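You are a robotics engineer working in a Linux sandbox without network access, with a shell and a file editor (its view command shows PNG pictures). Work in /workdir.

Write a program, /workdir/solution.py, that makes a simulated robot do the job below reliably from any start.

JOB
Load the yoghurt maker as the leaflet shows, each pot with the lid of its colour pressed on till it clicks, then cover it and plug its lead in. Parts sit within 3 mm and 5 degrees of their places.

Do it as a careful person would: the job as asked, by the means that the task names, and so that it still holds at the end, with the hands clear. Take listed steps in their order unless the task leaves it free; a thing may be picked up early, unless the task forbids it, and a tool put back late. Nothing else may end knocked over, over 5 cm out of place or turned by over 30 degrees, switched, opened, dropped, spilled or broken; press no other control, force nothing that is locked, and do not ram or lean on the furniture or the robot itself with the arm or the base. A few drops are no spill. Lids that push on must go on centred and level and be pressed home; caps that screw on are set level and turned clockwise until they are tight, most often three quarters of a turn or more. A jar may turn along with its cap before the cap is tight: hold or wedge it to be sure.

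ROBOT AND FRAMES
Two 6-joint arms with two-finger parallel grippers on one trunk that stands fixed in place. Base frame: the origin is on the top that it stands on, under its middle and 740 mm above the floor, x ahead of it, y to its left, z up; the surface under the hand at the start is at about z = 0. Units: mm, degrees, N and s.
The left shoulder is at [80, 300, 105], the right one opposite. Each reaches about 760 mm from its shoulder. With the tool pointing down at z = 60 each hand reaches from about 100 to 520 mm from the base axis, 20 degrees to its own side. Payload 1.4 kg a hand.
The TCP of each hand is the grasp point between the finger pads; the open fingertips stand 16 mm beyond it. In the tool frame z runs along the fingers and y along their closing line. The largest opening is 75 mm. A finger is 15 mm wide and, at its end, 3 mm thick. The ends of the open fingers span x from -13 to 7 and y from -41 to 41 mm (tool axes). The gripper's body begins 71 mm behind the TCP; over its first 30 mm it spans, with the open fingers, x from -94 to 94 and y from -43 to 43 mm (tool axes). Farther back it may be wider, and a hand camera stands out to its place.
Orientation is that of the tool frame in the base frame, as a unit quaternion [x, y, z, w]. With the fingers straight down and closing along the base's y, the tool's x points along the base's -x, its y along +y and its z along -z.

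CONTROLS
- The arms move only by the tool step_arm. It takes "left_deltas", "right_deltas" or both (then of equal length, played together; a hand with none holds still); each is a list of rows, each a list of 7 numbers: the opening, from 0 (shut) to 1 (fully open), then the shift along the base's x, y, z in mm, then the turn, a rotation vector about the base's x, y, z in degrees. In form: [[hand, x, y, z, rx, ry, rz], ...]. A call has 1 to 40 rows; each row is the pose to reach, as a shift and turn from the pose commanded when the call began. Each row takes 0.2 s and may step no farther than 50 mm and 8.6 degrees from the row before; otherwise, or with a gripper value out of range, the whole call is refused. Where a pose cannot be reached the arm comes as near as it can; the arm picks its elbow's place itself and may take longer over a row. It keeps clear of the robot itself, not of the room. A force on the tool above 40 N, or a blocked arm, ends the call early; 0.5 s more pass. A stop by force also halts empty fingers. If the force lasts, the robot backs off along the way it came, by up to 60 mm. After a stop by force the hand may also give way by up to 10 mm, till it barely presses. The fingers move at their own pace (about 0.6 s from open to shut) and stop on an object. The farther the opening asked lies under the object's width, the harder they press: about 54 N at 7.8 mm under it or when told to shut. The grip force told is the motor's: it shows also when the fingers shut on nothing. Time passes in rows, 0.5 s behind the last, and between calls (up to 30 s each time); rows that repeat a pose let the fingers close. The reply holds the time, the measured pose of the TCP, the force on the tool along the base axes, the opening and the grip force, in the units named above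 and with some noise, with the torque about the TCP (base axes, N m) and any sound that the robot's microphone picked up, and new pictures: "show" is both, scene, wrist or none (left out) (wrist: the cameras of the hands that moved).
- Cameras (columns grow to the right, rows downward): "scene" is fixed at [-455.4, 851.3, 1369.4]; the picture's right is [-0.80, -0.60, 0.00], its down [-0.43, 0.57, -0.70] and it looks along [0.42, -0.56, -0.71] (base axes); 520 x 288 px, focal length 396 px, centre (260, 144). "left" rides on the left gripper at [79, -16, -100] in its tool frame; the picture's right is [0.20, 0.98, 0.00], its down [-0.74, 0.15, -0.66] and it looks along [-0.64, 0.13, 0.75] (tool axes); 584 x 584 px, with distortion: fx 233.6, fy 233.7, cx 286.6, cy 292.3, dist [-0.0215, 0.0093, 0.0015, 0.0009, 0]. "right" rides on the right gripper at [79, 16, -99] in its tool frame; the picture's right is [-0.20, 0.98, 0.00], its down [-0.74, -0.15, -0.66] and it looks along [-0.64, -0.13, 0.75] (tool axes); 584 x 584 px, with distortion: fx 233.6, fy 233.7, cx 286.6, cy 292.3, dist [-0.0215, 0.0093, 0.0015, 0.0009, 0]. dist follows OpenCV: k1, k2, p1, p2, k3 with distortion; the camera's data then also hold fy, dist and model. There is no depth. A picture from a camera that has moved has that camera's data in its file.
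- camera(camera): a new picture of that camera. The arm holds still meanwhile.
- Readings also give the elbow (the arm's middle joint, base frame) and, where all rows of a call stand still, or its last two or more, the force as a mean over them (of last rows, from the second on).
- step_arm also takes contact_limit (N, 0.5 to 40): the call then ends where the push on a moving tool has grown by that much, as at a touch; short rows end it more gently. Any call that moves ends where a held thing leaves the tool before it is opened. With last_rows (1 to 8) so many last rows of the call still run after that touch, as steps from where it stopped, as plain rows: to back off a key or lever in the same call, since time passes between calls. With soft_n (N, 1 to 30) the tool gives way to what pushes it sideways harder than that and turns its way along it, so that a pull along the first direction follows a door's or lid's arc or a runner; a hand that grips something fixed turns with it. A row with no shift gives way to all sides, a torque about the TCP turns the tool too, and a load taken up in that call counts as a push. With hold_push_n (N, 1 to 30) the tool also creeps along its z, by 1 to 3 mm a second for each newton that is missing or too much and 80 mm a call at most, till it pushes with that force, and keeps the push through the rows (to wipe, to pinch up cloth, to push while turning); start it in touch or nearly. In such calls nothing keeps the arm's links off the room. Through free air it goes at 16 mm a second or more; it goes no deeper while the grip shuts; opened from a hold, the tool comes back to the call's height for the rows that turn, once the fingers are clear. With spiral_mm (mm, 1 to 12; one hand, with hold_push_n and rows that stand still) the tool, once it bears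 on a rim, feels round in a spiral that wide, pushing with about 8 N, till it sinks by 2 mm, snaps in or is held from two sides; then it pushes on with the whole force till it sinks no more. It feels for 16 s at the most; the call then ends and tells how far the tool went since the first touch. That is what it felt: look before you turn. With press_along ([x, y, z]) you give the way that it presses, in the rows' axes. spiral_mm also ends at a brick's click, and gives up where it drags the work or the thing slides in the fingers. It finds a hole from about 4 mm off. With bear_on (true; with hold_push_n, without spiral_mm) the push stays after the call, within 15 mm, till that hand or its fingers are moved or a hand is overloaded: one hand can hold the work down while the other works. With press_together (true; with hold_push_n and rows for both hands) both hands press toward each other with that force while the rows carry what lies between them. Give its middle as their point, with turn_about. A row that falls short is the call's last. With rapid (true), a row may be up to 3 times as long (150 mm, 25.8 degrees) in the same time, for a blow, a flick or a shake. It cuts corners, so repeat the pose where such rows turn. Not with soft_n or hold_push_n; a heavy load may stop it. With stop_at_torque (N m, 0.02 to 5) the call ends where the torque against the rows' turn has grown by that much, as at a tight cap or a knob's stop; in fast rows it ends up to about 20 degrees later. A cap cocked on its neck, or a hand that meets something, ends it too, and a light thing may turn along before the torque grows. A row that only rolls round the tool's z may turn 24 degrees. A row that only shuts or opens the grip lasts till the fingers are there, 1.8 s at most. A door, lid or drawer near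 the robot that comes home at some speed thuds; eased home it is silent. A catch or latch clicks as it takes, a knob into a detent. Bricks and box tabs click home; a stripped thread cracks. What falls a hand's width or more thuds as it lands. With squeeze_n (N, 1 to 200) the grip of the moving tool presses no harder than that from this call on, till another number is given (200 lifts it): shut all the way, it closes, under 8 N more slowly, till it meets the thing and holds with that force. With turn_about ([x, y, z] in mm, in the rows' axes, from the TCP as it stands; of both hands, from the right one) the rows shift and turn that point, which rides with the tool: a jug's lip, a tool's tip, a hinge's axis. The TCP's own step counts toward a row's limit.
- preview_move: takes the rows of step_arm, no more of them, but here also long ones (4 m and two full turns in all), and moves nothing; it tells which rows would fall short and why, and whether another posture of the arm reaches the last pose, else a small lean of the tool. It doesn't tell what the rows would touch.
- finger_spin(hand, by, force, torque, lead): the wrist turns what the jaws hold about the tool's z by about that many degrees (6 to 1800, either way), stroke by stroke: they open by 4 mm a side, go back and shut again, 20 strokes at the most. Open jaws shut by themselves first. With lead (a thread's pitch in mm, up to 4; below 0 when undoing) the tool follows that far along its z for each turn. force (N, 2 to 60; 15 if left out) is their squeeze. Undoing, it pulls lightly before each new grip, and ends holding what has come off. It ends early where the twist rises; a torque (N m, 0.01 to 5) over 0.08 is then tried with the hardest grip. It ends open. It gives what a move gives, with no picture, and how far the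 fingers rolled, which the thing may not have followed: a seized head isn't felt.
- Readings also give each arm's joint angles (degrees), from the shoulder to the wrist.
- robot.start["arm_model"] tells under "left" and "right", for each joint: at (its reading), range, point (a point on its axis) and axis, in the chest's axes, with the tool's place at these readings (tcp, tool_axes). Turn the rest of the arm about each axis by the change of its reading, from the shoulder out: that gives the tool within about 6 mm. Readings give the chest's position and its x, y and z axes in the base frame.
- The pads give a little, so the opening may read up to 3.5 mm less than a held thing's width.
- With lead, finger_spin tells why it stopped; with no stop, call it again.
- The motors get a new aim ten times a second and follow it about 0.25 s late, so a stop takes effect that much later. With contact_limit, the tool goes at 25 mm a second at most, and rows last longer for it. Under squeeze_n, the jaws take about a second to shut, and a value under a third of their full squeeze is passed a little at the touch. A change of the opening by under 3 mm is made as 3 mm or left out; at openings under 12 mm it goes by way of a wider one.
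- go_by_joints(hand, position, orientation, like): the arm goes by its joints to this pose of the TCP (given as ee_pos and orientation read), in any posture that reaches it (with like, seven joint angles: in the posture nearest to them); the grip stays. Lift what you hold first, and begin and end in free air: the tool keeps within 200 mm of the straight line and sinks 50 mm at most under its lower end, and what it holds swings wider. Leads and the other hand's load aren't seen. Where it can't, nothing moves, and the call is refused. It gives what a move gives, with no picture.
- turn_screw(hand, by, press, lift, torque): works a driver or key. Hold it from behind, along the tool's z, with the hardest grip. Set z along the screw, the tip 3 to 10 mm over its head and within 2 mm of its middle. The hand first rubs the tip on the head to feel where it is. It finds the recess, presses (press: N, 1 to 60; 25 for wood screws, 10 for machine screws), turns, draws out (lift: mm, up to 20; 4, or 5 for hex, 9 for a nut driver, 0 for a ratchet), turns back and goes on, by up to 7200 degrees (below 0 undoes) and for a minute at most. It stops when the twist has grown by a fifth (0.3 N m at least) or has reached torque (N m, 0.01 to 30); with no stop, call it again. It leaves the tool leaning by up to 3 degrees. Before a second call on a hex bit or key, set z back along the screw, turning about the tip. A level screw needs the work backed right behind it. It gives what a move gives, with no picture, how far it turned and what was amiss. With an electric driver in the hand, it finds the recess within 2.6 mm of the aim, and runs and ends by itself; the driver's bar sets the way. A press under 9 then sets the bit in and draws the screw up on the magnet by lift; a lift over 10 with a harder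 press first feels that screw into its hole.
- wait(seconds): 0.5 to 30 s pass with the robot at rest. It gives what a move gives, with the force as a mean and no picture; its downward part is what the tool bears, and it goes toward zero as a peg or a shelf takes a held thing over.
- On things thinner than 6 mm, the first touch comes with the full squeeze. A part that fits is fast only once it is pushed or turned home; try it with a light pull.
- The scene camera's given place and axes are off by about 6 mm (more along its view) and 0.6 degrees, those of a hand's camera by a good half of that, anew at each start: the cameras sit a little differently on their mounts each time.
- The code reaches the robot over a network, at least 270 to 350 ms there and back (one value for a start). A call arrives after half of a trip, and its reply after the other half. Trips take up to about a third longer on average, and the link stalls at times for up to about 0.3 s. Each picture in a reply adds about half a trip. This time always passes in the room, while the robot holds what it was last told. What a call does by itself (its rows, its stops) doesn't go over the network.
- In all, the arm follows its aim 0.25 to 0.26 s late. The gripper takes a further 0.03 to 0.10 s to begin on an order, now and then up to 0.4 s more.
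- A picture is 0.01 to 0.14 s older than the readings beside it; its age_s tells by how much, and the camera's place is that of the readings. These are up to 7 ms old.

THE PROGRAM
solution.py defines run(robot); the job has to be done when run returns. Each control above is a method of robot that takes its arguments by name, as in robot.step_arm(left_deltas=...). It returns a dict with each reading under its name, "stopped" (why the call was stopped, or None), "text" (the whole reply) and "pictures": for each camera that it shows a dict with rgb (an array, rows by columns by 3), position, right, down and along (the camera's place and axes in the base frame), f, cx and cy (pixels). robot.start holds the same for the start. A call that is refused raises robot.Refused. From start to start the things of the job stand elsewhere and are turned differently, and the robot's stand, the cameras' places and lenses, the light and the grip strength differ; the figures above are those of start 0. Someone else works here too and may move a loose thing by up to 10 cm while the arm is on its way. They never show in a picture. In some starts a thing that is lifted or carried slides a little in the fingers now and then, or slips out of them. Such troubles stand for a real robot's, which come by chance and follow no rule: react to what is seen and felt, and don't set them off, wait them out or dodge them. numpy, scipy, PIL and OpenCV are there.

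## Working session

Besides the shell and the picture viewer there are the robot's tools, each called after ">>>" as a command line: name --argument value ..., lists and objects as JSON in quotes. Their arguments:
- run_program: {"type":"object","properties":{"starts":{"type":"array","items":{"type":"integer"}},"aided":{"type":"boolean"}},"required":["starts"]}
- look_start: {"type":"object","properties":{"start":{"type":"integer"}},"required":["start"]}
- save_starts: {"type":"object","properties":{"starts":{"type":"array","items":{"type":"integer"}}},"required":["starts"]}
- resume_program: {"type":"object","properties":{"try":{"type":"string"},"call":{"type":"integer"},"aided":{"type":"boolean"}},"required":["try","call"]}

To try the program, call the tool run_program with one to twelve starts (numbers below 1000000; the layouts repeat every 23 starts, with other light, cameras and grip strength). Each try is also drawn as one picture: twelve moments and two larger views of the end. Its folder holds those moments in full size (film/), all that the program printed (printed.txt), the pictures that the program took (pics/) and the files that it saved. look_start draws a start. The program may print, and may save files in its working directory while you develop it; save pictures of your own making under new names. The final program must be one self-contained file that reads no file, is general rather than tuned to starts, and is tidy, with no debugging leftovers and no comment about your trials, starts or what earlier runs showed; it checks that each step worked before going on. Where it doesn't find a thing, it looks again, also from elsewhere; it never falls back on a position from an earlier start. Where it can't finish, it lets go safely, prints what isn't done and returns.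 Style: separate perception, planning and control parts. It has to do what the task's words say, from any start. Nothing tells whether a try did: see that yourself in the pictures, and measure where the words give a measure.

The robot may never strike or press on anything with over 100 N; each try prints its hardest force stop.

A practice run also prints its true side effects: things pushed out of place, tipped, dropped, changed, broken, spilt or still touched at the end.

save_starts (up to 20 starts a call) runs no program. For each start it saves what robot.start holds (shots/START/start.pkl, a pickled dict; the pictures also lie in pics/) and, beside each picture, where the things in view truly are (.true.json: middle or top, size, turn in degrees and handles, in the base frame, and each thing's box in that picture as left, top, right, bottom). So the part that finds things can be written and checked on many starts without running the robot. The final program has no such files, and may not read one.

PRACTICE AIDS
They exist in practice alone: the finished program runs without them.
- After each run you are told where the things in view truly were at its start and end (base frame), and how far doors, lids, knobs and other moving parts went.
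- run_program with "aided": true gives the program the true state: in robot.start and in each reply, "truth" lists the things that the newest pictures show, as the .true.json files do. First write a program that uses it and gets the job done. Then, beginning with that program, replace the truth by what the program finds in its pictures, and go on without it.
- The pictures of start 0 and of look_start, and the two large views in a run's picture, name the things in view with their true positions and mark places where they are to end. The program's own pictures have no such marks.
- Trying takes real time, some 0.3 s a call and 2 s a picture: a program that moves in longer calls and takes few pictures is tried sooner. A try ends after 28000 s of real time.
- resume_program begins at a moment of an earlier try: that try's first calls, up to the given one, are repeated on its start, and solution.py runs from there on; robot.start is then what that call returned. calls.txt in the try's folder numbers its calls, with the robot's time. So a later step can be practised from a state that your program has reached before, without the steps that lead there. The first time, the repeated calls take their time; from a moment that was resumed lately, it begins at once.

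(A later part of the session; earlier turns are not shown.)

```bash
cd /workdir && cat > tmp/r4.py <<'EOF'
import pickle,numpy as np
V,log=pickle.load(open('runs/042_start13/views.pkl','rb'))
last=None
for n,o in log:
    if n<660 or n>720 or not o.get('truth'): continue
    print(n,[(t['name'][:12],t['centre'],t['tilt']) for t in o['truth'] if np.hypot(t['centre'][0]-420,t['centre'][1]-230)<25 or 'cover' in t['name']])
for n,o in log:
    if n in(688,689,690,691): print(n,{k:v for k,v in o.items() if k not in('truth',) and not k.startswith(('right','chest'))})
EOF
./py tmp/r4.py; grep -n "690" runs/042_start13/calls.txt | cut -c1-400; grep -n "class Linkage" -A75 src/20_geometry.py
```

```text
660 [('quince yoghu', [423.0, 230.0, 56.0], 0), ('clear cover', [784.0, 320.0, 42.0], 0), ('yellow pot l', [423.0, 230.0, 84.0], 0)]
661 [('quince yoghu', [423.0, 230.0, 56.0], 0), ('clear cover', [784.0, 320.0, 42.0], 0), ('yellow pot l', [423.0, 230.0, 84.0], 0)]
662 [('quince yoghu', [423.0, 230.0, 56.0], 0), ('clear cover', [784.0, 320.0, 42.0], 0), ('yellow pot l', [423.0, 230.0, 84.0], 0)]
663 [('quince yoghu', [423.0, 230.0, 56.0], 0), ('clear cover', [784.0, 320.0, 42.0], 0), ('yellow pot l', [423.0, 230.0, 84.0], 0)]
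664 [('quince yoghu', [423.0, 230.0, 56.0], 0), ('clear cover', [784.0, 320.0, 42.0], 0), ('yellow pot l', [423.0, 230.0, 84.0], 0)]
665 [('quince yoghu', [423.0, 230.0, 56.0], 0), ('clear cover', [784.0, 320.0, 42.0], 0), ('yellow pot l', [423.0, 230.0, 84.0], 0)]
666 [('quince yoghu', [423.0, 230.0, 56.0], 0), ('clear cover', [784.0, 320.0, 42.0], 0), ('yellow pot l', [423.0, 230.0, 84.0], 0)]
667 [('quince yoghu', [423.0, 230.0, 56.0], 0), ('clear cover', [784.0, 320.0, 42.0], 0), ('yellow pot l', [423.0, 230.0, 84.0], 0)]
668 [('quince yoghu', [423.0, 230.0, 56.0], 0), ('clear cover', [784.0, 320.0, 42.0], 0), ('yellow pot l', [423.0, 230.0, 84.0], 0)]
669 [('quince yoghu', [423.0, 230.0, 56.0], 0), ('clear cover', [784.0, 320.0, 42.0], 0), ('yellow pot l', [423.0, 230.0, 84.0], 0)]
670 [('quince yoghu', [423.0, 230.0, 56.0], 0), ('clear cover', [784.0, 320.0, 42.0], 0), ('yellow pot l', [423.0, 230.0, 84.0], 0)]
671 [('quince yoghu', [423.0, 230.0, 56.0], 0), ('clear cover', [784.0, 320.0, 42.0], 0), ('yellow pot l', [423.0, 230.0, 84.0], 0)]
672 [('quince yoghu', [423.0, 230.0, 56.0], 0), ('clear cover', [784.0, 320.0, 42.0], 0), ('yellow pot l', [423.0, 230.0, 84.0], 0)]
673 [('quince yoghu', [423.0, 230.0, 56.0], 0), ('clear cover', [784.0, 320.0, 42.0], 0), ('yellow pot l', [423.0, 230.0, 84.0], 0)]
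674 [('quince yoghu', [423.0, 230.0, 56.0], 0), ('clear cover', [784.0, 320.0, 42.0], 0), ('yellow pot l', [423.0, 230.0, 84.0], 0)]
675 [('quince yoghu', [423.0, 230.0, 56.0], 0), ('clear cover', [784.0, 320.0, 42.0], 0), ('yellow pot l', [423.0, 230.0, 84.0], 0)]
676 [('quince yoghu', [423.0, 230.0, 56.0], 0), ('clear cover', [784.0, 320.0, 42.0], 0), ('yellow pot l', [423.0, 230.0, 84.0], 0)]
677 [('quince yoghu', [423.0, 230.0, 56.0], 0), ('clear cover', [784.0, 320.0, 42.0], 0), ('yellow pot l', [423.0, 230.0, 84.0], 0)]
678 [('quince yoghu', [423.0, 230.0, 56.0], 0), ('clear cover', [784.0, 320.0, 42.0], 0), ('yellow pot l', [423.0, 230.0, 84.0], 0)]
679 [('quince yoghu', [423.0, 230.0, 56.0], 0), ('clear cover', [784.0, 320.0, 42.0], 0), ('yellow pot l', [423.0, 230.0, 84.0], 0)]
680 [('quince yoghu', [423.0, 230.0, 56.0], 0), ('clear cover', [784.0, 320.0, 42.0], 0), ('yellow pot l', [423.0, 230.0, 84.0], 0)]
681 [('quince yoghu', [423.0, 230.0, 56.0], 0), ('clear cover', [784.0, 320.0, 42.0], 0), ('yellow pot l', [423.0, 230.0, 84.0], 0)]
682 [('quince yoghu', [423.0, 230.0, 56.0], 0), ('clear cover', [784.0, 320.0, 42.0], 0), ('yellow pot l', [423.0, 230.0, 84.0], 0)]
683 [('quince yoghu', [423.0, 230.0, 56.0], 0), ('clear cover', [784.0, 320.0, 42.0], 0), ('yellow pot l', [423.0, 230.0, 84.0], 0)]
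684 [('quince yoghu', [423.0, 230.0, 56.0], 0), ('clear cover', [784.0, 320.0, 42.0], 0), ('yellow pot l', [423.0, 230.0, 84.0], 0)]
685 [('quince yoghu', [423.0, 230.0, 56.0], 0), ('clear cover', [784.0, 320.0, 42.0], 0), ('yellow pot l', [423.0, 230.0, 84.0], 0)]
686 [('quince yoghu', [423.0, 230.0, 56.0], 0), ('clear cover', [784.0, 319.0, 42.0], 0), ('yellow pot l', [423.0, 230.0, 84.0], 0)]
687 [('quince yoghu', [423.0, 230.0, 56.0], 0), ('clear cover', [789.0, 320.0, 77.0], 2), ('yellow pot l', [423.0, 230.0, 84.0], 0)]
688 [('quince yoghu', [423.0, 230.0, 56.0], 0), ('clear cover', [760.0, 319.0, 85.0], 2), ('yellow pot l', [423.0, 230.0, 84.0], 0)]
689 [('quince yoghu', [423.0, 230.0, 56.0], 0), ('clear cover', [758.0, 319.0, 78.0], 2), ('yellow pot l', [423.0, 230.0, 84.0], 0)]
690 [('quince yoghu', [419.0, 229.0, 61.0], 13), ('clear cover', [350.0, 444.0, 238.0], 125), ('yellow pot l', [412.0, 227.0, 88.0], 13)]
691 [('quince yoghu', [419.0, 229.0, 61.0], 13), ('clear cover', [349.0, 444.0, 237.0], 125), ('yellow pot l', [412.0, 227.0, 88.0], 13)]
692 [('quince yoghu', [419.0, 229.0, 61.0], 13), ('clear cover', [349.0, 445.0, 238.0], 125), ('yellow pot l', [412.0, 227.0, 88.0], 13)]
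693 [('quince yoghu', [419.0, 229.0, 61.0], 13), ('clear cover', [345.0, 447.0, 124.0], 125), ('yellow pot l', [412.0, 227.0, 88.0], 13)]
694 [('quince yoghu', [419.0, 229.0, 61.0], 13), ('clear cover', [345.0, 447.0, 124.0], 125), ('yellow pot l', [412.0, 227.0, 88.0], 13)]
695 [('quince yoghu', [419.0, 229.0, 61.0], 13), ('clear cover', [346.0, 450.0, 115.0], 126), ('yellow pot l', [412.0, 227.0, 88.0], 13)]
696 [('quince yoghu', [419.0, 229.0, 61.0], 13), ('clear cover', [346.0, 450.0, 109.0], 127), ('yellow pot l', [412.0, 227.0, 88.0], 13)]
697 [('quince yoghu', [419.0, 229.0, 61.0], 13), ('clear cover', [346.0, 450.0, 105.0], 127), ('yellow pot l', [412.0, 227.0, 88.0], 13)]
698 [('quince yoghu', [419.0, 229.0, 61.0], 13), ('clear cover', [345.0, 450.0, 102.0], 126), ('yellow pot l', [412.0, 227.0, 88.0], 13)]
699 [('quince yoghu', [419.0, 229.0, 61.0], 13), ('clear cover', [345.0, 450.0, 98.0], 126), ('yellow pot l', [412.0, 227.0, 88.0], 13)]
700 [('quince yoghu', [419.0, 229.0, 61.0], 13), ('clear cover', [345.0, 450.0, 96.0], 126), ('yellow pot l', [412.0, 227.0, 88.0], 13)]
701 [('quince yoghu', [419.0, 229.0, 61.0], 13), ('clear cover', [345.0, 450.0, 94.0], 126), ('yellow pot l', [412.0, 227.0, 88.0], 13)]
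702 [('quince yoghu', [419.0, 229.0, 61.0], 13), ('clear cover', [344.0, 450.0, 91.0], 127), ('yellow pot l', [412.0, 227.0, 88.0], 13)]
703 [('quince yoghu', [419.0, 229.0, 61.0], 13), ('clear cover', [344.0, 451.0, 91.0], 127), ('yellow pot l', [412.0, 227.0, 88.0], 13)]
704 [('quince yoghu', [419.0, 229.0, 61.0], 13), ('clear cover', [344.0, 451.0, 90.0], 127), ('yellow pot l', [412.0, 227.0, 88.0], 13)]
705 [('quince yoghu', [419.0, 229.0, 61.0], 13), ('clear cover', [350.0, 470.0, 77.0], 139), ('yellow pot l', [412.0, 227.0, 88.0], 13)]
706 [('quince yoghu', [419.0, 229.0, 61.0], 13), ('clear cover', [353.0, 477.0, 80.0], 137), ('yellow pot l', [412.0, 227.0, 88.0], 13)]
707 [('quince yoghu', [419.0, 229.0, 61.0], 13), ('clear cover', [350.0, 496.0, 88.0], 130), ('yellow pot l', [412.0, 227.0, 88.0], 13)]
708 [('quince yoghu', [419.0, 229.0, 61.0], 13), ('clear cover', [351.0, 496.0, 88.0], 130), ('yellow pot l', [412.0, 227.0, 88.0], 13)]
709 [('quince yoghu', [419.0, 229.0, 61.0], 13), ('clear cover', [329.0, 455.0, 42.0], 180), ('yellow pot l', [412.0, 227.0, 88.0], 13)]
710 [('quince yoghu', [419.0, 229.0, 61.0], 13), ('clear cover', [329.0, 455.0, 42.0], 180), ('yellow pot l', [412.0, 227.0, 88.0], 13)]
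711 [('quince yoghu', [419.0, 229.0, 61.0], 13), ('clear cover', [329.0, 455.0, 42.0], 180), ('yellow pot l', [412.0, 227.0, 88.0], 13)]
712 [('quince yoghu', [419.0, 229.0, 61.0], 13), ('clear cover', [329.0, 455.0, 42.0], 180), ('yellow pot l', [412.0, 227.0, 88.0], 13)]
713 [('quince yoghu', [419.0, 229.0, 61.0], 13), ('clear cover', [329.0, 455.0, 42.0], 180), ('yellow pot l', [412.0, 227.0, 88.0], 13)]
714 [('quince yoghu', [419.0, 229.0, 61.0], 13), ('clear cover', [329.0, 455.0, 42.0], 180), ('yellow pot l', [412.0, 227.0, 88.0], 13)]
715 [('quince yoghu', [419.0, 229.0, 61.0], 13), ('clear cover', [329.0, 455.0, 42.0], 180), ('yellow pot l', [412.0, 227.0, 88.0], 13)]
716 [('quince yoghu', [419.0, 229.0, 61.0], 13), ('clear cover', [329.0, 455.0, 42.0], 180), ('yellow pot l', [412.0, 227.0, 88.0], 13)]
717 [('quince yoghu', [419.0, 229.0, 61.0], 13), ('clear cover', [329.0, 455.0, 42.0], 180), ('yellow pot l', [412.0, 227.0, 88.0], 13)]
718 [('quince yoghu', [419.0, 229.0, 61.0], 13), ('clear cover', [329.0, 455.0, 42.0], 180), ('yellow pot l', [412.0, 227.0, 88.0], 13)]
719 [('quince yoghu', [419.0, 229.0, 61.0], 13), ('clear cover', [329.0, 455.0, 42.0], 180), ('yellow pot l', [412.0, 227.0, 88.0], 13)]
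720 [('quince yoghu', [419.0, 229.0, 61.0], 13), ('clear cover', [329.0, 455.0, 42.0], 180), ('yellow pot l', [412.0, 227.0, 88.0], 13)]
688 {'stopped': None, 'time_s': 1240.3, 'left_ee_pos': [782.3, 321.4, 119.2], 'left_orientation': [0.001, 0.826, 0.012, 0.563], 'left_ft_force': [2.9, 0.2, -1.6], 'left_wrist_torque': [-0.02, 0.0, -0.02], 'left_grip_width': 30.9, 'left_grasp_force': 53.5, 'left_joint angles': [-1.8, 70.8, 0.0, 20.1, 20.6, 89.3, -1.5], 'left_elbow': [328.9, 308.1, 191.9], "left joints allow a turn about the tool's z of": [110.0, -120.0]}
689 {'stopped': None, 'time_s': 1241.3, 'left_ee_pos': [782.2, 321.4, 118.0], 'left_orientation': [0.001, 0.827, 0.011, 0.562], 'left_ft_force': [2.4, -0.1, -2.2], 'left_mean force': [2.65, -0.08, -2.05], 'left_wrist_torque': [-0.02, 0.05, -0.01], 'left_grip_width': 30.9, 'left_grasp_force': 54.1, 'left_joint angles': [-1.8, 70.8, 0.0, 20.3, 20.6, 89.3, -1.5], 'left_elbow': [328.9, 308.1, 191.9], "left joints allow a turn about the tool's z of": [110.0, -120.0]}
690 {'stopped': None, 'time_s': 1251.7, 'left_ee_pos': [338.6, 407.1, 211.6], 'left_orientation': [-0.408, 0.701, 0.357, 0.464], 'left_ft_force': [-1.2, 0.1, -3.2], 'left_wrist_torque': [-0.14, 0.04, -0.03], 'left_grip_width': 30.8, 'left_grasp_force': 53.8, 'left_joint angles': [7.1, -19.1, 0.0, 120.8, 40.2, 156.5, 42.1], 'left_elbow': [-5.9, 308.0, 354.2], "left joints allow a turn about the tool's z of": [170.0, -70.0]}
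691 {'stopped': None, 'time_s': 1252.7, 'left_ee_pos': [338.3, 407.1, 211.5], 'left_orientation': [-0.409, 0.7, 0.357, 0.464], 'left_ft_force': [-1.4, 1.8, -2.9], 'left_mean force': [-0.9, 1.13, -3.37], 'left_wrist_torque': [-0.12, 0.06, -0.01], 'left_grip_width': 30.8, 'left_grasp_force': 54.2, 'left_joint angles': [7.1, -19.1, 0.0, 120.8, 40.3, 156.6, 42.3], 'left_elbow': [-5.9, 308.0, 354.2], "left joints allow a turn about the tool's z of": [170.0, -70.0]}
690:690 1251.7 s step_arm
829:829 1690.8 s step_arm
115:class Linkage:
116-    """The six moving joints of one arm."""
117-    LOW = np.array([-148.0, -88, 12, -88, 2, -118])
118-    HIGH = np.array([173.0, 118, 175, 88, 178, 118])
119-    STRETCHED = 29.0    # with a straighter elbow the arm follows poorly
120-    STIFFNESS = np.array([170, 200, 200, 16, 14, 8.7])      # N m per radian
121-    SHOULDER, UPPER, FORE, RISE, WRIST = (20, 0, 105), 264.0, 245.0, 60.0, 74.0
122-    TOOL = np.array([44.0, 0.0, 166.3])
123-
124-    def __init__(self, name):
125-        self.side = 1 if name == "right" else -1
126-        self.base = np.array([60.0, -300.0 * self.side, 0.0])
127-
128-    def frames(self, q):
129-        """Poses at the shoulder, elbow, forearm's end, wrist and tool."""
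130-        s = self.side
131-        shoulder = standing(self.base, s * q[0]) @ shift(*self.SHOULDER) @ turn(1, q[1])
132-        elbow = shoulder @ shift(0, 0, self.UPPER) @ turn(1, q[2] - 90)
133-        fore = elbow @ shift(self.FORE, 0, self.RISE) @ turn(1, q[3] - 90)
134-        wrist = fore @ shift(0, 0, -self.WRIST) @ turn(0, s * (90 - q[4])) @ turn(2, -s * q[5]) @ DOWN
135-        return shoulder, elbow, fore, wrist, wrist @ shift(*self.TOOL)
136-
137-    def forward(self, q):
138-        return self.frames(q)[-1]
139-
140-    def joints(self, pose):
141-        """Joint angles for a tool pose, whatever their limits; with a straight elbow if it is too far."""
142-        wrist = pose[:3, 3] - pose[:3, :3] @ self.TOOL - self.base
143-        swing = bearing(wrist)
144-        m = turn(2, -swing) @ pose @ DOWN
145-        pitch = math.atan2(m[0, 2], m[2, 2])
146-        x = math.hypot(wrist[0], wrist[1]) - self.SHOULDER[0] + self.WRIST * math.sin(pitch)
147-        z = wrist[2] - self.SHOULDER[2] + self.WRIST * math.cos(pitch)
148-        fore = math.hypot(self.FORE, self.RISE)
149-        cosine = np.clip((x * x + z * z - self.UPPER ** 2 - fore ** 2) / (2 * self.UPPER * fore), -1, 1)
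150-        bend = math.acos(cosine)
151-        q2 = math.atan2(x, z) - math.atan2(fore * math.sin(bend), self.UPPER + fore * cosine)
152-        q3 = bend + math.atan2(self.RISE, self.FORE)
153-        q5 = math.pi / 2 + self.side * math.asin(np.clip(m[1, 2], -1, 1))
154-        q6 = -self.side * math.atan2(m[1, 0], m[1, 1])
155-        return np.degrees([self.side * math.radians(swing), q2, q3, pitch - q2 - q3 + math.pi, q5, q6])
156-
157-    def room(self, q):
158-        """How far the joints are from their nearest limit."""
159-        return min((q - self.LOW).min(), (self.HIGH - q).min())
160-
161-    def give(self, q, force):
162-        """How far the motors have to lead the soft joints for the tool to exert a force."""
163-        tool = self.forward(q)[:3, 3]
164-        levers = np.array([self.forward(q + step)[:3, 3] - tool for step in np.degrees(np.eye(6) / 1000)])
165-        return np.degrees(levers @ force / self.STIFFNESS)
166-
167-
```

```bash
cd /workdir && cat exp/pl.py; cat mk; grep -n "class Fit" -A18 src/30_view.py; sed -n 114,141p src/40_shapes.py; grep -n "PLUG" src/*.py | grep -v "^src/7\|^src/8" | cut -c1-170
```

```text
def ptruth(a=None):

    o=REC.camera(camera='scene'); t={x['name']:x for x in o.get('truth') or []}
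    if 'lead plug' not in t and a:
        o=REC.camera(camera=a.name); t.update({x['name']:x for x in o.get('truth') or []})
    m=t.get('yoghurt maker'); p=t.get('lead plug')
    if not(m and p): return 'unseen'
    M=standing(np.array(m['centre'])*[1,1,0],m['yaw']+180)@shift(-9.5,-4.2,0)
    return f"TRUE {apply(inverse(M),p['centre'])} yaw {wrap(p['yaw']-m['yaw']-270)} tilt {p['tilt']} ft {p['foot_top_z']} M {M[:2,3]}"
def pb(arm,goal,way,F,lead,seated):
    arm.bear(goal,way,F,lead); del TR[-1]
    R=JOB.scene.maker.pose[:3,:3]; d=difference(seated,arm.tool)
    T(f'  F{F}',d[:3]@R,d[3:]@R,'f',arm.force@R,arm.snapped,ptruth(arm))
#!/bin/bash
# ./mk            -> dev build;  ./mk RUN FIRST LAST -> dev build that resumes at step FIRST
cd /workdir; python3 build.py exp/dev.py $EXTRA
if [ -n "$1" ]; then sed -i "s/^RESUME=None/RESUME=('$1',$2,${3:-99})/" solution.py; grep -m1 "STEP $2 " runs/$1/trace.txt; fi
156:class Fit:
157-    pose: np.ndarray
158-    share: float        # of the visible edge samples that the picture confirms
159-    count: int          # of confirmed samples
160-
161-    @property
162-    def score(self):
163-        return self.share * self.count
164-
165-
166-def best_fit(fits):
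167-    return max(fits, key=lambda fit: fit.score)
168-
169-
170-def fit_edges(view, shape, start, freedom, reaches=(8, 5, 3, 2), faint=0.03, masked=True):
171-    """Move a shape from its start pose till its edges lie on those of the picture.
172-
173-    shape(eye) gives the edge samples seen from an eye in its own frame; freedom holds
174-    the expected errors of the start pose, as a shift and a turn in that frame.
    return np.minimum(one, other).max(1) < np.maximum(one, other).min(1)


def box_outline(boxes, tone, eye, spacing):
    """The outline of a group of boxes, each given by two opposite corners."""
    rows = [np.zeros((0, 9))]
    for (low, high), axis, out_i, out_j in product(boxes, range(3), (-1, 1), (-1, 1)):
        i, j = (axis + 1) % 3, (axis + 2) % 3
        start = np.array(low, float)
        start[i], start[j] = (high if out_i > 0 else low)[i], (high if out_j > 0 else low)[j]
        end = start.copy()
        end[axis] = high[axis]
        faces_i, faces_j = (eye - start)[i] * out_i > 0, (eye - start)[j] * out_j > 0
        if faces_i == faces_j:
            continue
        if (out_i * out_j > 0) != faces_i:
            start, end = end, start
        part = edge(start, end, tone, max(1, int(length(end - start) / spacing) - 1))
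        for other in boxes:
            if other != (low, high):
                part = part[~crosses_box(eye, part[:, :3], np.subtract(other[0], 0.7), np.add(other[1], 0.7))]
        rows.append(part)
    return np.vstack(rows)


def plug_edges(eye):
    return box_outline(PLUG_BOXES, (0, -0.5, -0.5), eye, 2.5)

src/40_shapes.py:12:PLUG_SEAT = standing((149.0, 0.0, 16.0), 180)
src/40_shapes.py:13:PLUG_NOSE = 11.0
src/40_shapes.py:14:PLUG_BOXES = [((-15.6, -9.4, 0.5), (15.6, 9.4, 15.6)), ((15, -6.8, 4.5), (26.8, 6.8, 11.5)),
src/40_shapes.py:140:    return box_outline(PLUG_BOXES, (0, -0.5, -0.5), eye, 2.5)
src/65_plan.py:19:PLUG_FORCE, DRAG_FORCE = 30.0, 7.0
src/65_plan.py:155:        seat = maker @ PLUG_SEAT
src/65_plan.py:164:            room = min(arm.linkage.room(joints + arm.linkage.give(joints, PLUG_FORCE * seat[:3, 0])),
```

```bash
cd /workdir && ./trc 042_start10 70 92 | cut -c1-230; ./trc 042_start10 140 152| cut -c1-230; ./trc 042_start20 492 512| cut -c1-230; ./trc 042_start21 630 700 | grep -v drift | cut -c1-150
```

```text
81 190s  sink -0.99 off [-0.1  0.5] F [ 0.5 -0.4  0.2]
84 195s ! stopped in row 4 (right hand): the held thing left the tool; the commanded pose is now the measured one
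84 195s TROUBLE load_pot the right arm was stopped
86 198s plan 1 fit right purple pot [ 511.1 -629.7    0. ] t30/0 [ 304.5 -262.4   25.4] 2.9
88 206s  drift 1.33
88 206s  confirm purple pot True [ 510.4 -625.5    3.5] 0.91/67 ([ 491., -627.,    0.]), 0)
88 206s plan 1 fit right purple pot [ 510.4 -625.5    3.5] t30/0 [ 304.5 -262.4   25.4] 2.8
92 212s  confirm purple pot True [ 510.9 -625.8    3.5] 0.91/68 ([ 491., -627.,    0.]), 0)
145 297s  sink -1.9 off [-0.8 -0.7] F [2.2 0.  1. ]
148 302s ! stopped in row 4 (right hand): the held thing left the tool; the commanded pose is now the measured one
148 302s TROUBLE load_pot the right arm was stopped
150 305s plan 0
150 305s lookout [ 557.6 -534.1    0. ]
496 924s  sink -1.34 off [-0.2 -0.2] F [-0.4  1.2  0.7]
500 930s  load [-0.   0.2 10.2] pitch 14.17 lean 0.86 [217.7  15.   60.3] 1.00/36 1.00/36 w 54.5 ([210.,  14.,  57.]), 0)
501 932s ! stopped in row 5 (right hand): the held thing left the tool; the commanded pose is now the measured one
501 932s TROUBLE lid_pot the right arm was stopped
503 935s plan 1 stage left yellow lid [451.7 276.4   0. ] t15/0 [195.   0.   0.] 4.86
506 956s  confirm yellow lid True [451.1 274.9   0.7] 0.98/45 ([443., 273.,   0.]), 0)
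506 956s plan 1 stage left yellow lid [451.1 274.9   0.7] t15/0 [195.   0.   0.] 4.86
509 965s  drift 0.66
509 965s  confirm yellow lid True [451.8 274.8   1.2] 1.00/46 ([443., 273.,   0.]), 0)
631 1159s  load [-0.4  0.1 15. ] pitch 43.25 lean 0.26 [514.8 109.4 116.3] 0.97/37 0.97/37 w 54.2 ([517., 105., 112.]), 2)
631 1159s  maker True [465.1 165.5   2.9] 74.53 0.68/194 n2 ([466.6, 156.7,   0. ]), 75.0)
633 1162s  load [-0.5  0.1 14.9] pitch 42.91 lean 0.81 [513.2 113.9 108.4] 0.92/35 0.92/35 w 54.2 ([516., 110., 105.]), 3)
633 1162s  maker True [464.8 165.1   2.9] 74.48 0.71/194 n2 ([466.6, 156.7,   0. ]), 75.0)
635 1165s  load [-0.6  0.1 15. ] pitch 43.22 lean 0.71 [515.4 113.8  99.8] 0.92/35 0.92/35 w 54.2 ([518., 110.,  96.]), 2)
635 1165s  maker True [465.4 165.4   3. ] 74.2 0.70/173 n2 ([466.6, 156.7,   0. ]), 75.0)
640 1171s  sink 2.05 off [0.9 0. ] F [ 0.6 -3.3  5.7]
641 1173s   bear 6 [ 0.2 -0.6  0.2  0.1 -0.2  0. ] [-1.3  0.   8. ] False
642 1174s   bear 9 [-0.1 -0.5 -1.8  0.4 -0.2 -0. ] [-5.9 -0.3 13.8] False
643 1176s ! heard: snap
643 1176s   bear 12 [-1.2 -0.7 -4.2  0.4 -0.2  0. ] [-6.1 -1.6 21.9] True
644 1178s   bear 0 [ 0.2 -0.4 -0.6  0.4 -0.9  0.2] [-4.5 -0.8  5.1] True
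648 1184s  admit True 0.98/46 [-0.8 -1.3  0.4] ([517., 109.,  76.]), 0)
648 1184s STEP 16 put_cover_on () cpu134
648 1184s plan 1
648 1184s lookout [822.6 284.1   0. ]
650 1192s  confirm cover True [811.9 289.3   5.3] 0.95/55 ([813., 287.,   0.]), 0)
650 1192s plan 1
650 1192s lookout [550.8 137.    3. ]
652 1199s plan 1
652 1199s lookout [320. 300.   0.]
654 1206s plan 1
654 1206s lookout [540. 300.   0.]
656 1213s plan 1
656 1213s lookout [243.8 483.8   0. ]
658 1221s plan 1
658 1221s lookout [243.8 116.2   0. ]
660 1229s plan 1
660 1229s lookout [399.4 -39.4   0. ]
662 1236s plan 1
662 1236s lookout [ 320. -300.    0.]
665 1251s plan 1
665 1251s lookout [ 243.8 -116.2    0. ]
667 1257s plan 1
667 1257s lookout [399.4  39.4   0. ]
669 1264s plan 1
669 1264s lookout [ 243.8 -483.8    0. ]
671 1273s plan 1
671 1273s TROUBLE put_cover_on no cover is to be found within reach
673 1278s plan 1
673 1278s lookout [811.9 289.3   5.3]
676 1291s  confirm cover True [811.7 289.7   5.5] 0.97/56 ([813., 287.,   0.]), 0)
676 1291s plan 1 stage left cover [811.7 289.7   5.5] t76/0 [360. 390.   0.] 11.72
678 1300s  confirm cover True [811.5 291.7   9. ] 0.96/27 ([813., 287.,   0.]), 0)
678 1300s plan 1 stage left cover [811.5 291.7   9. ] t76/0 [360. 390.   0.] 11.78
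682 1307s  confirm cover True [809.2 291.3   8.9] 0.84/36 ([813., 287.,   0.]), 0)
689 1316s  sink 0.11 off [ 0.2 -0.1] F [-5.2  0.7  0.4]
693 1322s  load [-3.4  0.  82.2] pitch 76.62 lean 2.4 [785.8 289.2  55. ] 0.25/7 0.51/22 w 31.0 ([792., 288.,  43.]), 2)
695 1334s  load [-2.9  0.  81.6] pitch 62.79 lean 12.9 [369.4 401.2 140. ] 0.34/10 0.51/22 w 31.0 ([365., 385., 135.]), 1)
697 1340s  load [-0.7  0.  80.5] pitch 53.09 lean 22.18 [371.8 410.8  30.8] 0.59/16 0.76/19 w 31.0 ([362., 385.,  21.]), 2)
```

```bash
cd /workdir && cat src/10_head.py; sed -n 1,22p src/40_shapes.py; grep -n "class Thing" -A40 src/*.py | cut -d- -f3- | cut -c1-150; grep -n "def line" -A12 src/20_geometry.py; cat tmp/ed.py
```

```text
"""Load a yoghurt maker with seven pots, lid them, cover it and plug it in.

The file has five parts: geometry, perception, planning, control and the job.
Units are mm, degrees and N. Poses are 4 x 4 matrices in the base frame.
"""
import math
import re
from contextlib import suppress
from dataclasses import dataclass, replace
from functools import cache, partial
from itertools import product

import cv2
import numpy as np
from scipy import ndimage
from scipy.optimize import least_squares
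from scipy.spatial.transform import Rotation


class Trouble(Exception):
    """A step did not work out as it should."""


# =============================================================================
# Perception: the shapes of the things
# =============================================================================

# A thing's frame lies in the middle of its foot. The maker's x points to its socket, the plug's to its nose.
RADIUS = {"pot": 27.3, "lid": 28.0, "maker": 115.0, "cover": 107.0, "plug": 24.0}
HEIGHT = {"pot": 64.0, "lid": 16.0, "maker": 52.0, "cover": 84.0, "plug": 16.0}
MIDDLE = {"pot": 58.0, "lid": 8.0, "maker": 44.0, "cover": 75.0, "plug": 8.0}
WELLS = np.vstack([np.zeros(3), 72 * unit(np.arange(6) * 60.0)])
WELL_FLOOR, DECK, FILL_LEVEL, LID_SEAT = 24.0, 44.0, 58.0, 76.5
PLUG_SEAT = standing((149.0, 0.0, 16.0), 180)
PLUG_NOSE = 11.0
PLUG_BOXES = [((-15.6, -9.4, 0.5), (15.6, 9.4, 15.6)), ((15, -6.8, 4.5), (26.8, 6.8, 11.5)),
              ((-27, -3.5, 5), (-15, 3.5, 11))]


@dataclass(eq=False)
class Thing:
    kind: str
    colour: str
    pose: np.ndarray
src/40_shapes.py:19:class Thing:
    kind: str
    colour: str
    pose: np.ndarray
    error: float = 10.0     # how far its place may be off
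    support: float = 0.0    # how much the pictures vouch for it

    @property
    def place(self):
        return self.pose[:3, 3]

    @property
    def name(self):
        return f"{self.colour} {self.kind}" if self.kind in ("pot", "lid") else self.kind

    @property
    def blocker(self):
        """The cylinder that it hides things behind."""
        if self.kind == "cover":
            return raised(self.pose, 60), 16.0, 24.0
        return self.pose, RADIUS[self.kind], HEIGHT[self.kind]

    @property
    def solids(self):
        """Upright cylinders (x, y, radius, top) that fill it out."""
        parts = {"maker": [(0, 0, 115, 48), (117, 0, 20, 36), (0, 85, 45, 42)],
                 "cover": [(0, 0, 107, 52), (0, 0, 85, 61), (0, 0, 16, 84)], "plug": [(0, 0, 14, 16)]}
        return [(*apply(self.pose, (x, y, 0))[:2], radius, self.place[2] + top)
                for x, y, radius, top in parts.get(self.kind, [(0, 0, RADIUS[self.kind], HEIGHT[self.kind])])]

    def edges(self, eye):
        """Samples of its edges that show from an eye in its own frame."""
        if self.kind in ("pot", "lid"):
            return (pot_edges if self.kind == "pot" else lid_edges)(eye, self.colour)
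        return {"maker": maker_edges, "cover": cover_edges, "plug": plug_edges}[self.kind](eye)


def flanks(radius, foot, top, tone, eye, count=4):
    """The two upright outlines of a cylinder."""
    half = math.degrees(math.acos(min(1.0, radius / length(eye[:2]))))
    left, right = radius * unit(bearing(eye) - half), radius * unit(bearing(eye) + half)
52:def line(start, end, step=25.0, swing=4.5, least=1):
53-    """Poses along a straight move, without its start."""
54-    change = difference(start, end)
55-    count = math.ceil(max(1, least, length(change[:3]) / step, length(change[3:]) / swing))
56-    return [moved(start, change * (index + 1) / count) for index in range(count)]
57-
58-
59-def sweep(centre, start, end, step=30.0, swing=5.5):
60-    """Poses along a move that swings round an upright axis, without its start."""
61-    first, last = bearing(start[:3, 3] - centre), bearing(end[:3, 3] - centre)
62-    local = inverse(standing(centre, first)) @ start
63-    change = difference(local, inverse(standing(centre, last)) @ end)
64-    travel = length(change[:3]) + math.radians(abs(last - first)) * length(local[:2, 3])
def sub(f,a,b,n=1):
    import glob
    f=glob.glob(f'/workdir/src/{f}*')[0]
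    s=open(f).read(); assert s.count(a)>=1,(f,a); open(f,'w').write(s.replace(a,b) if n==0 else s.replace(a,b,n))
```

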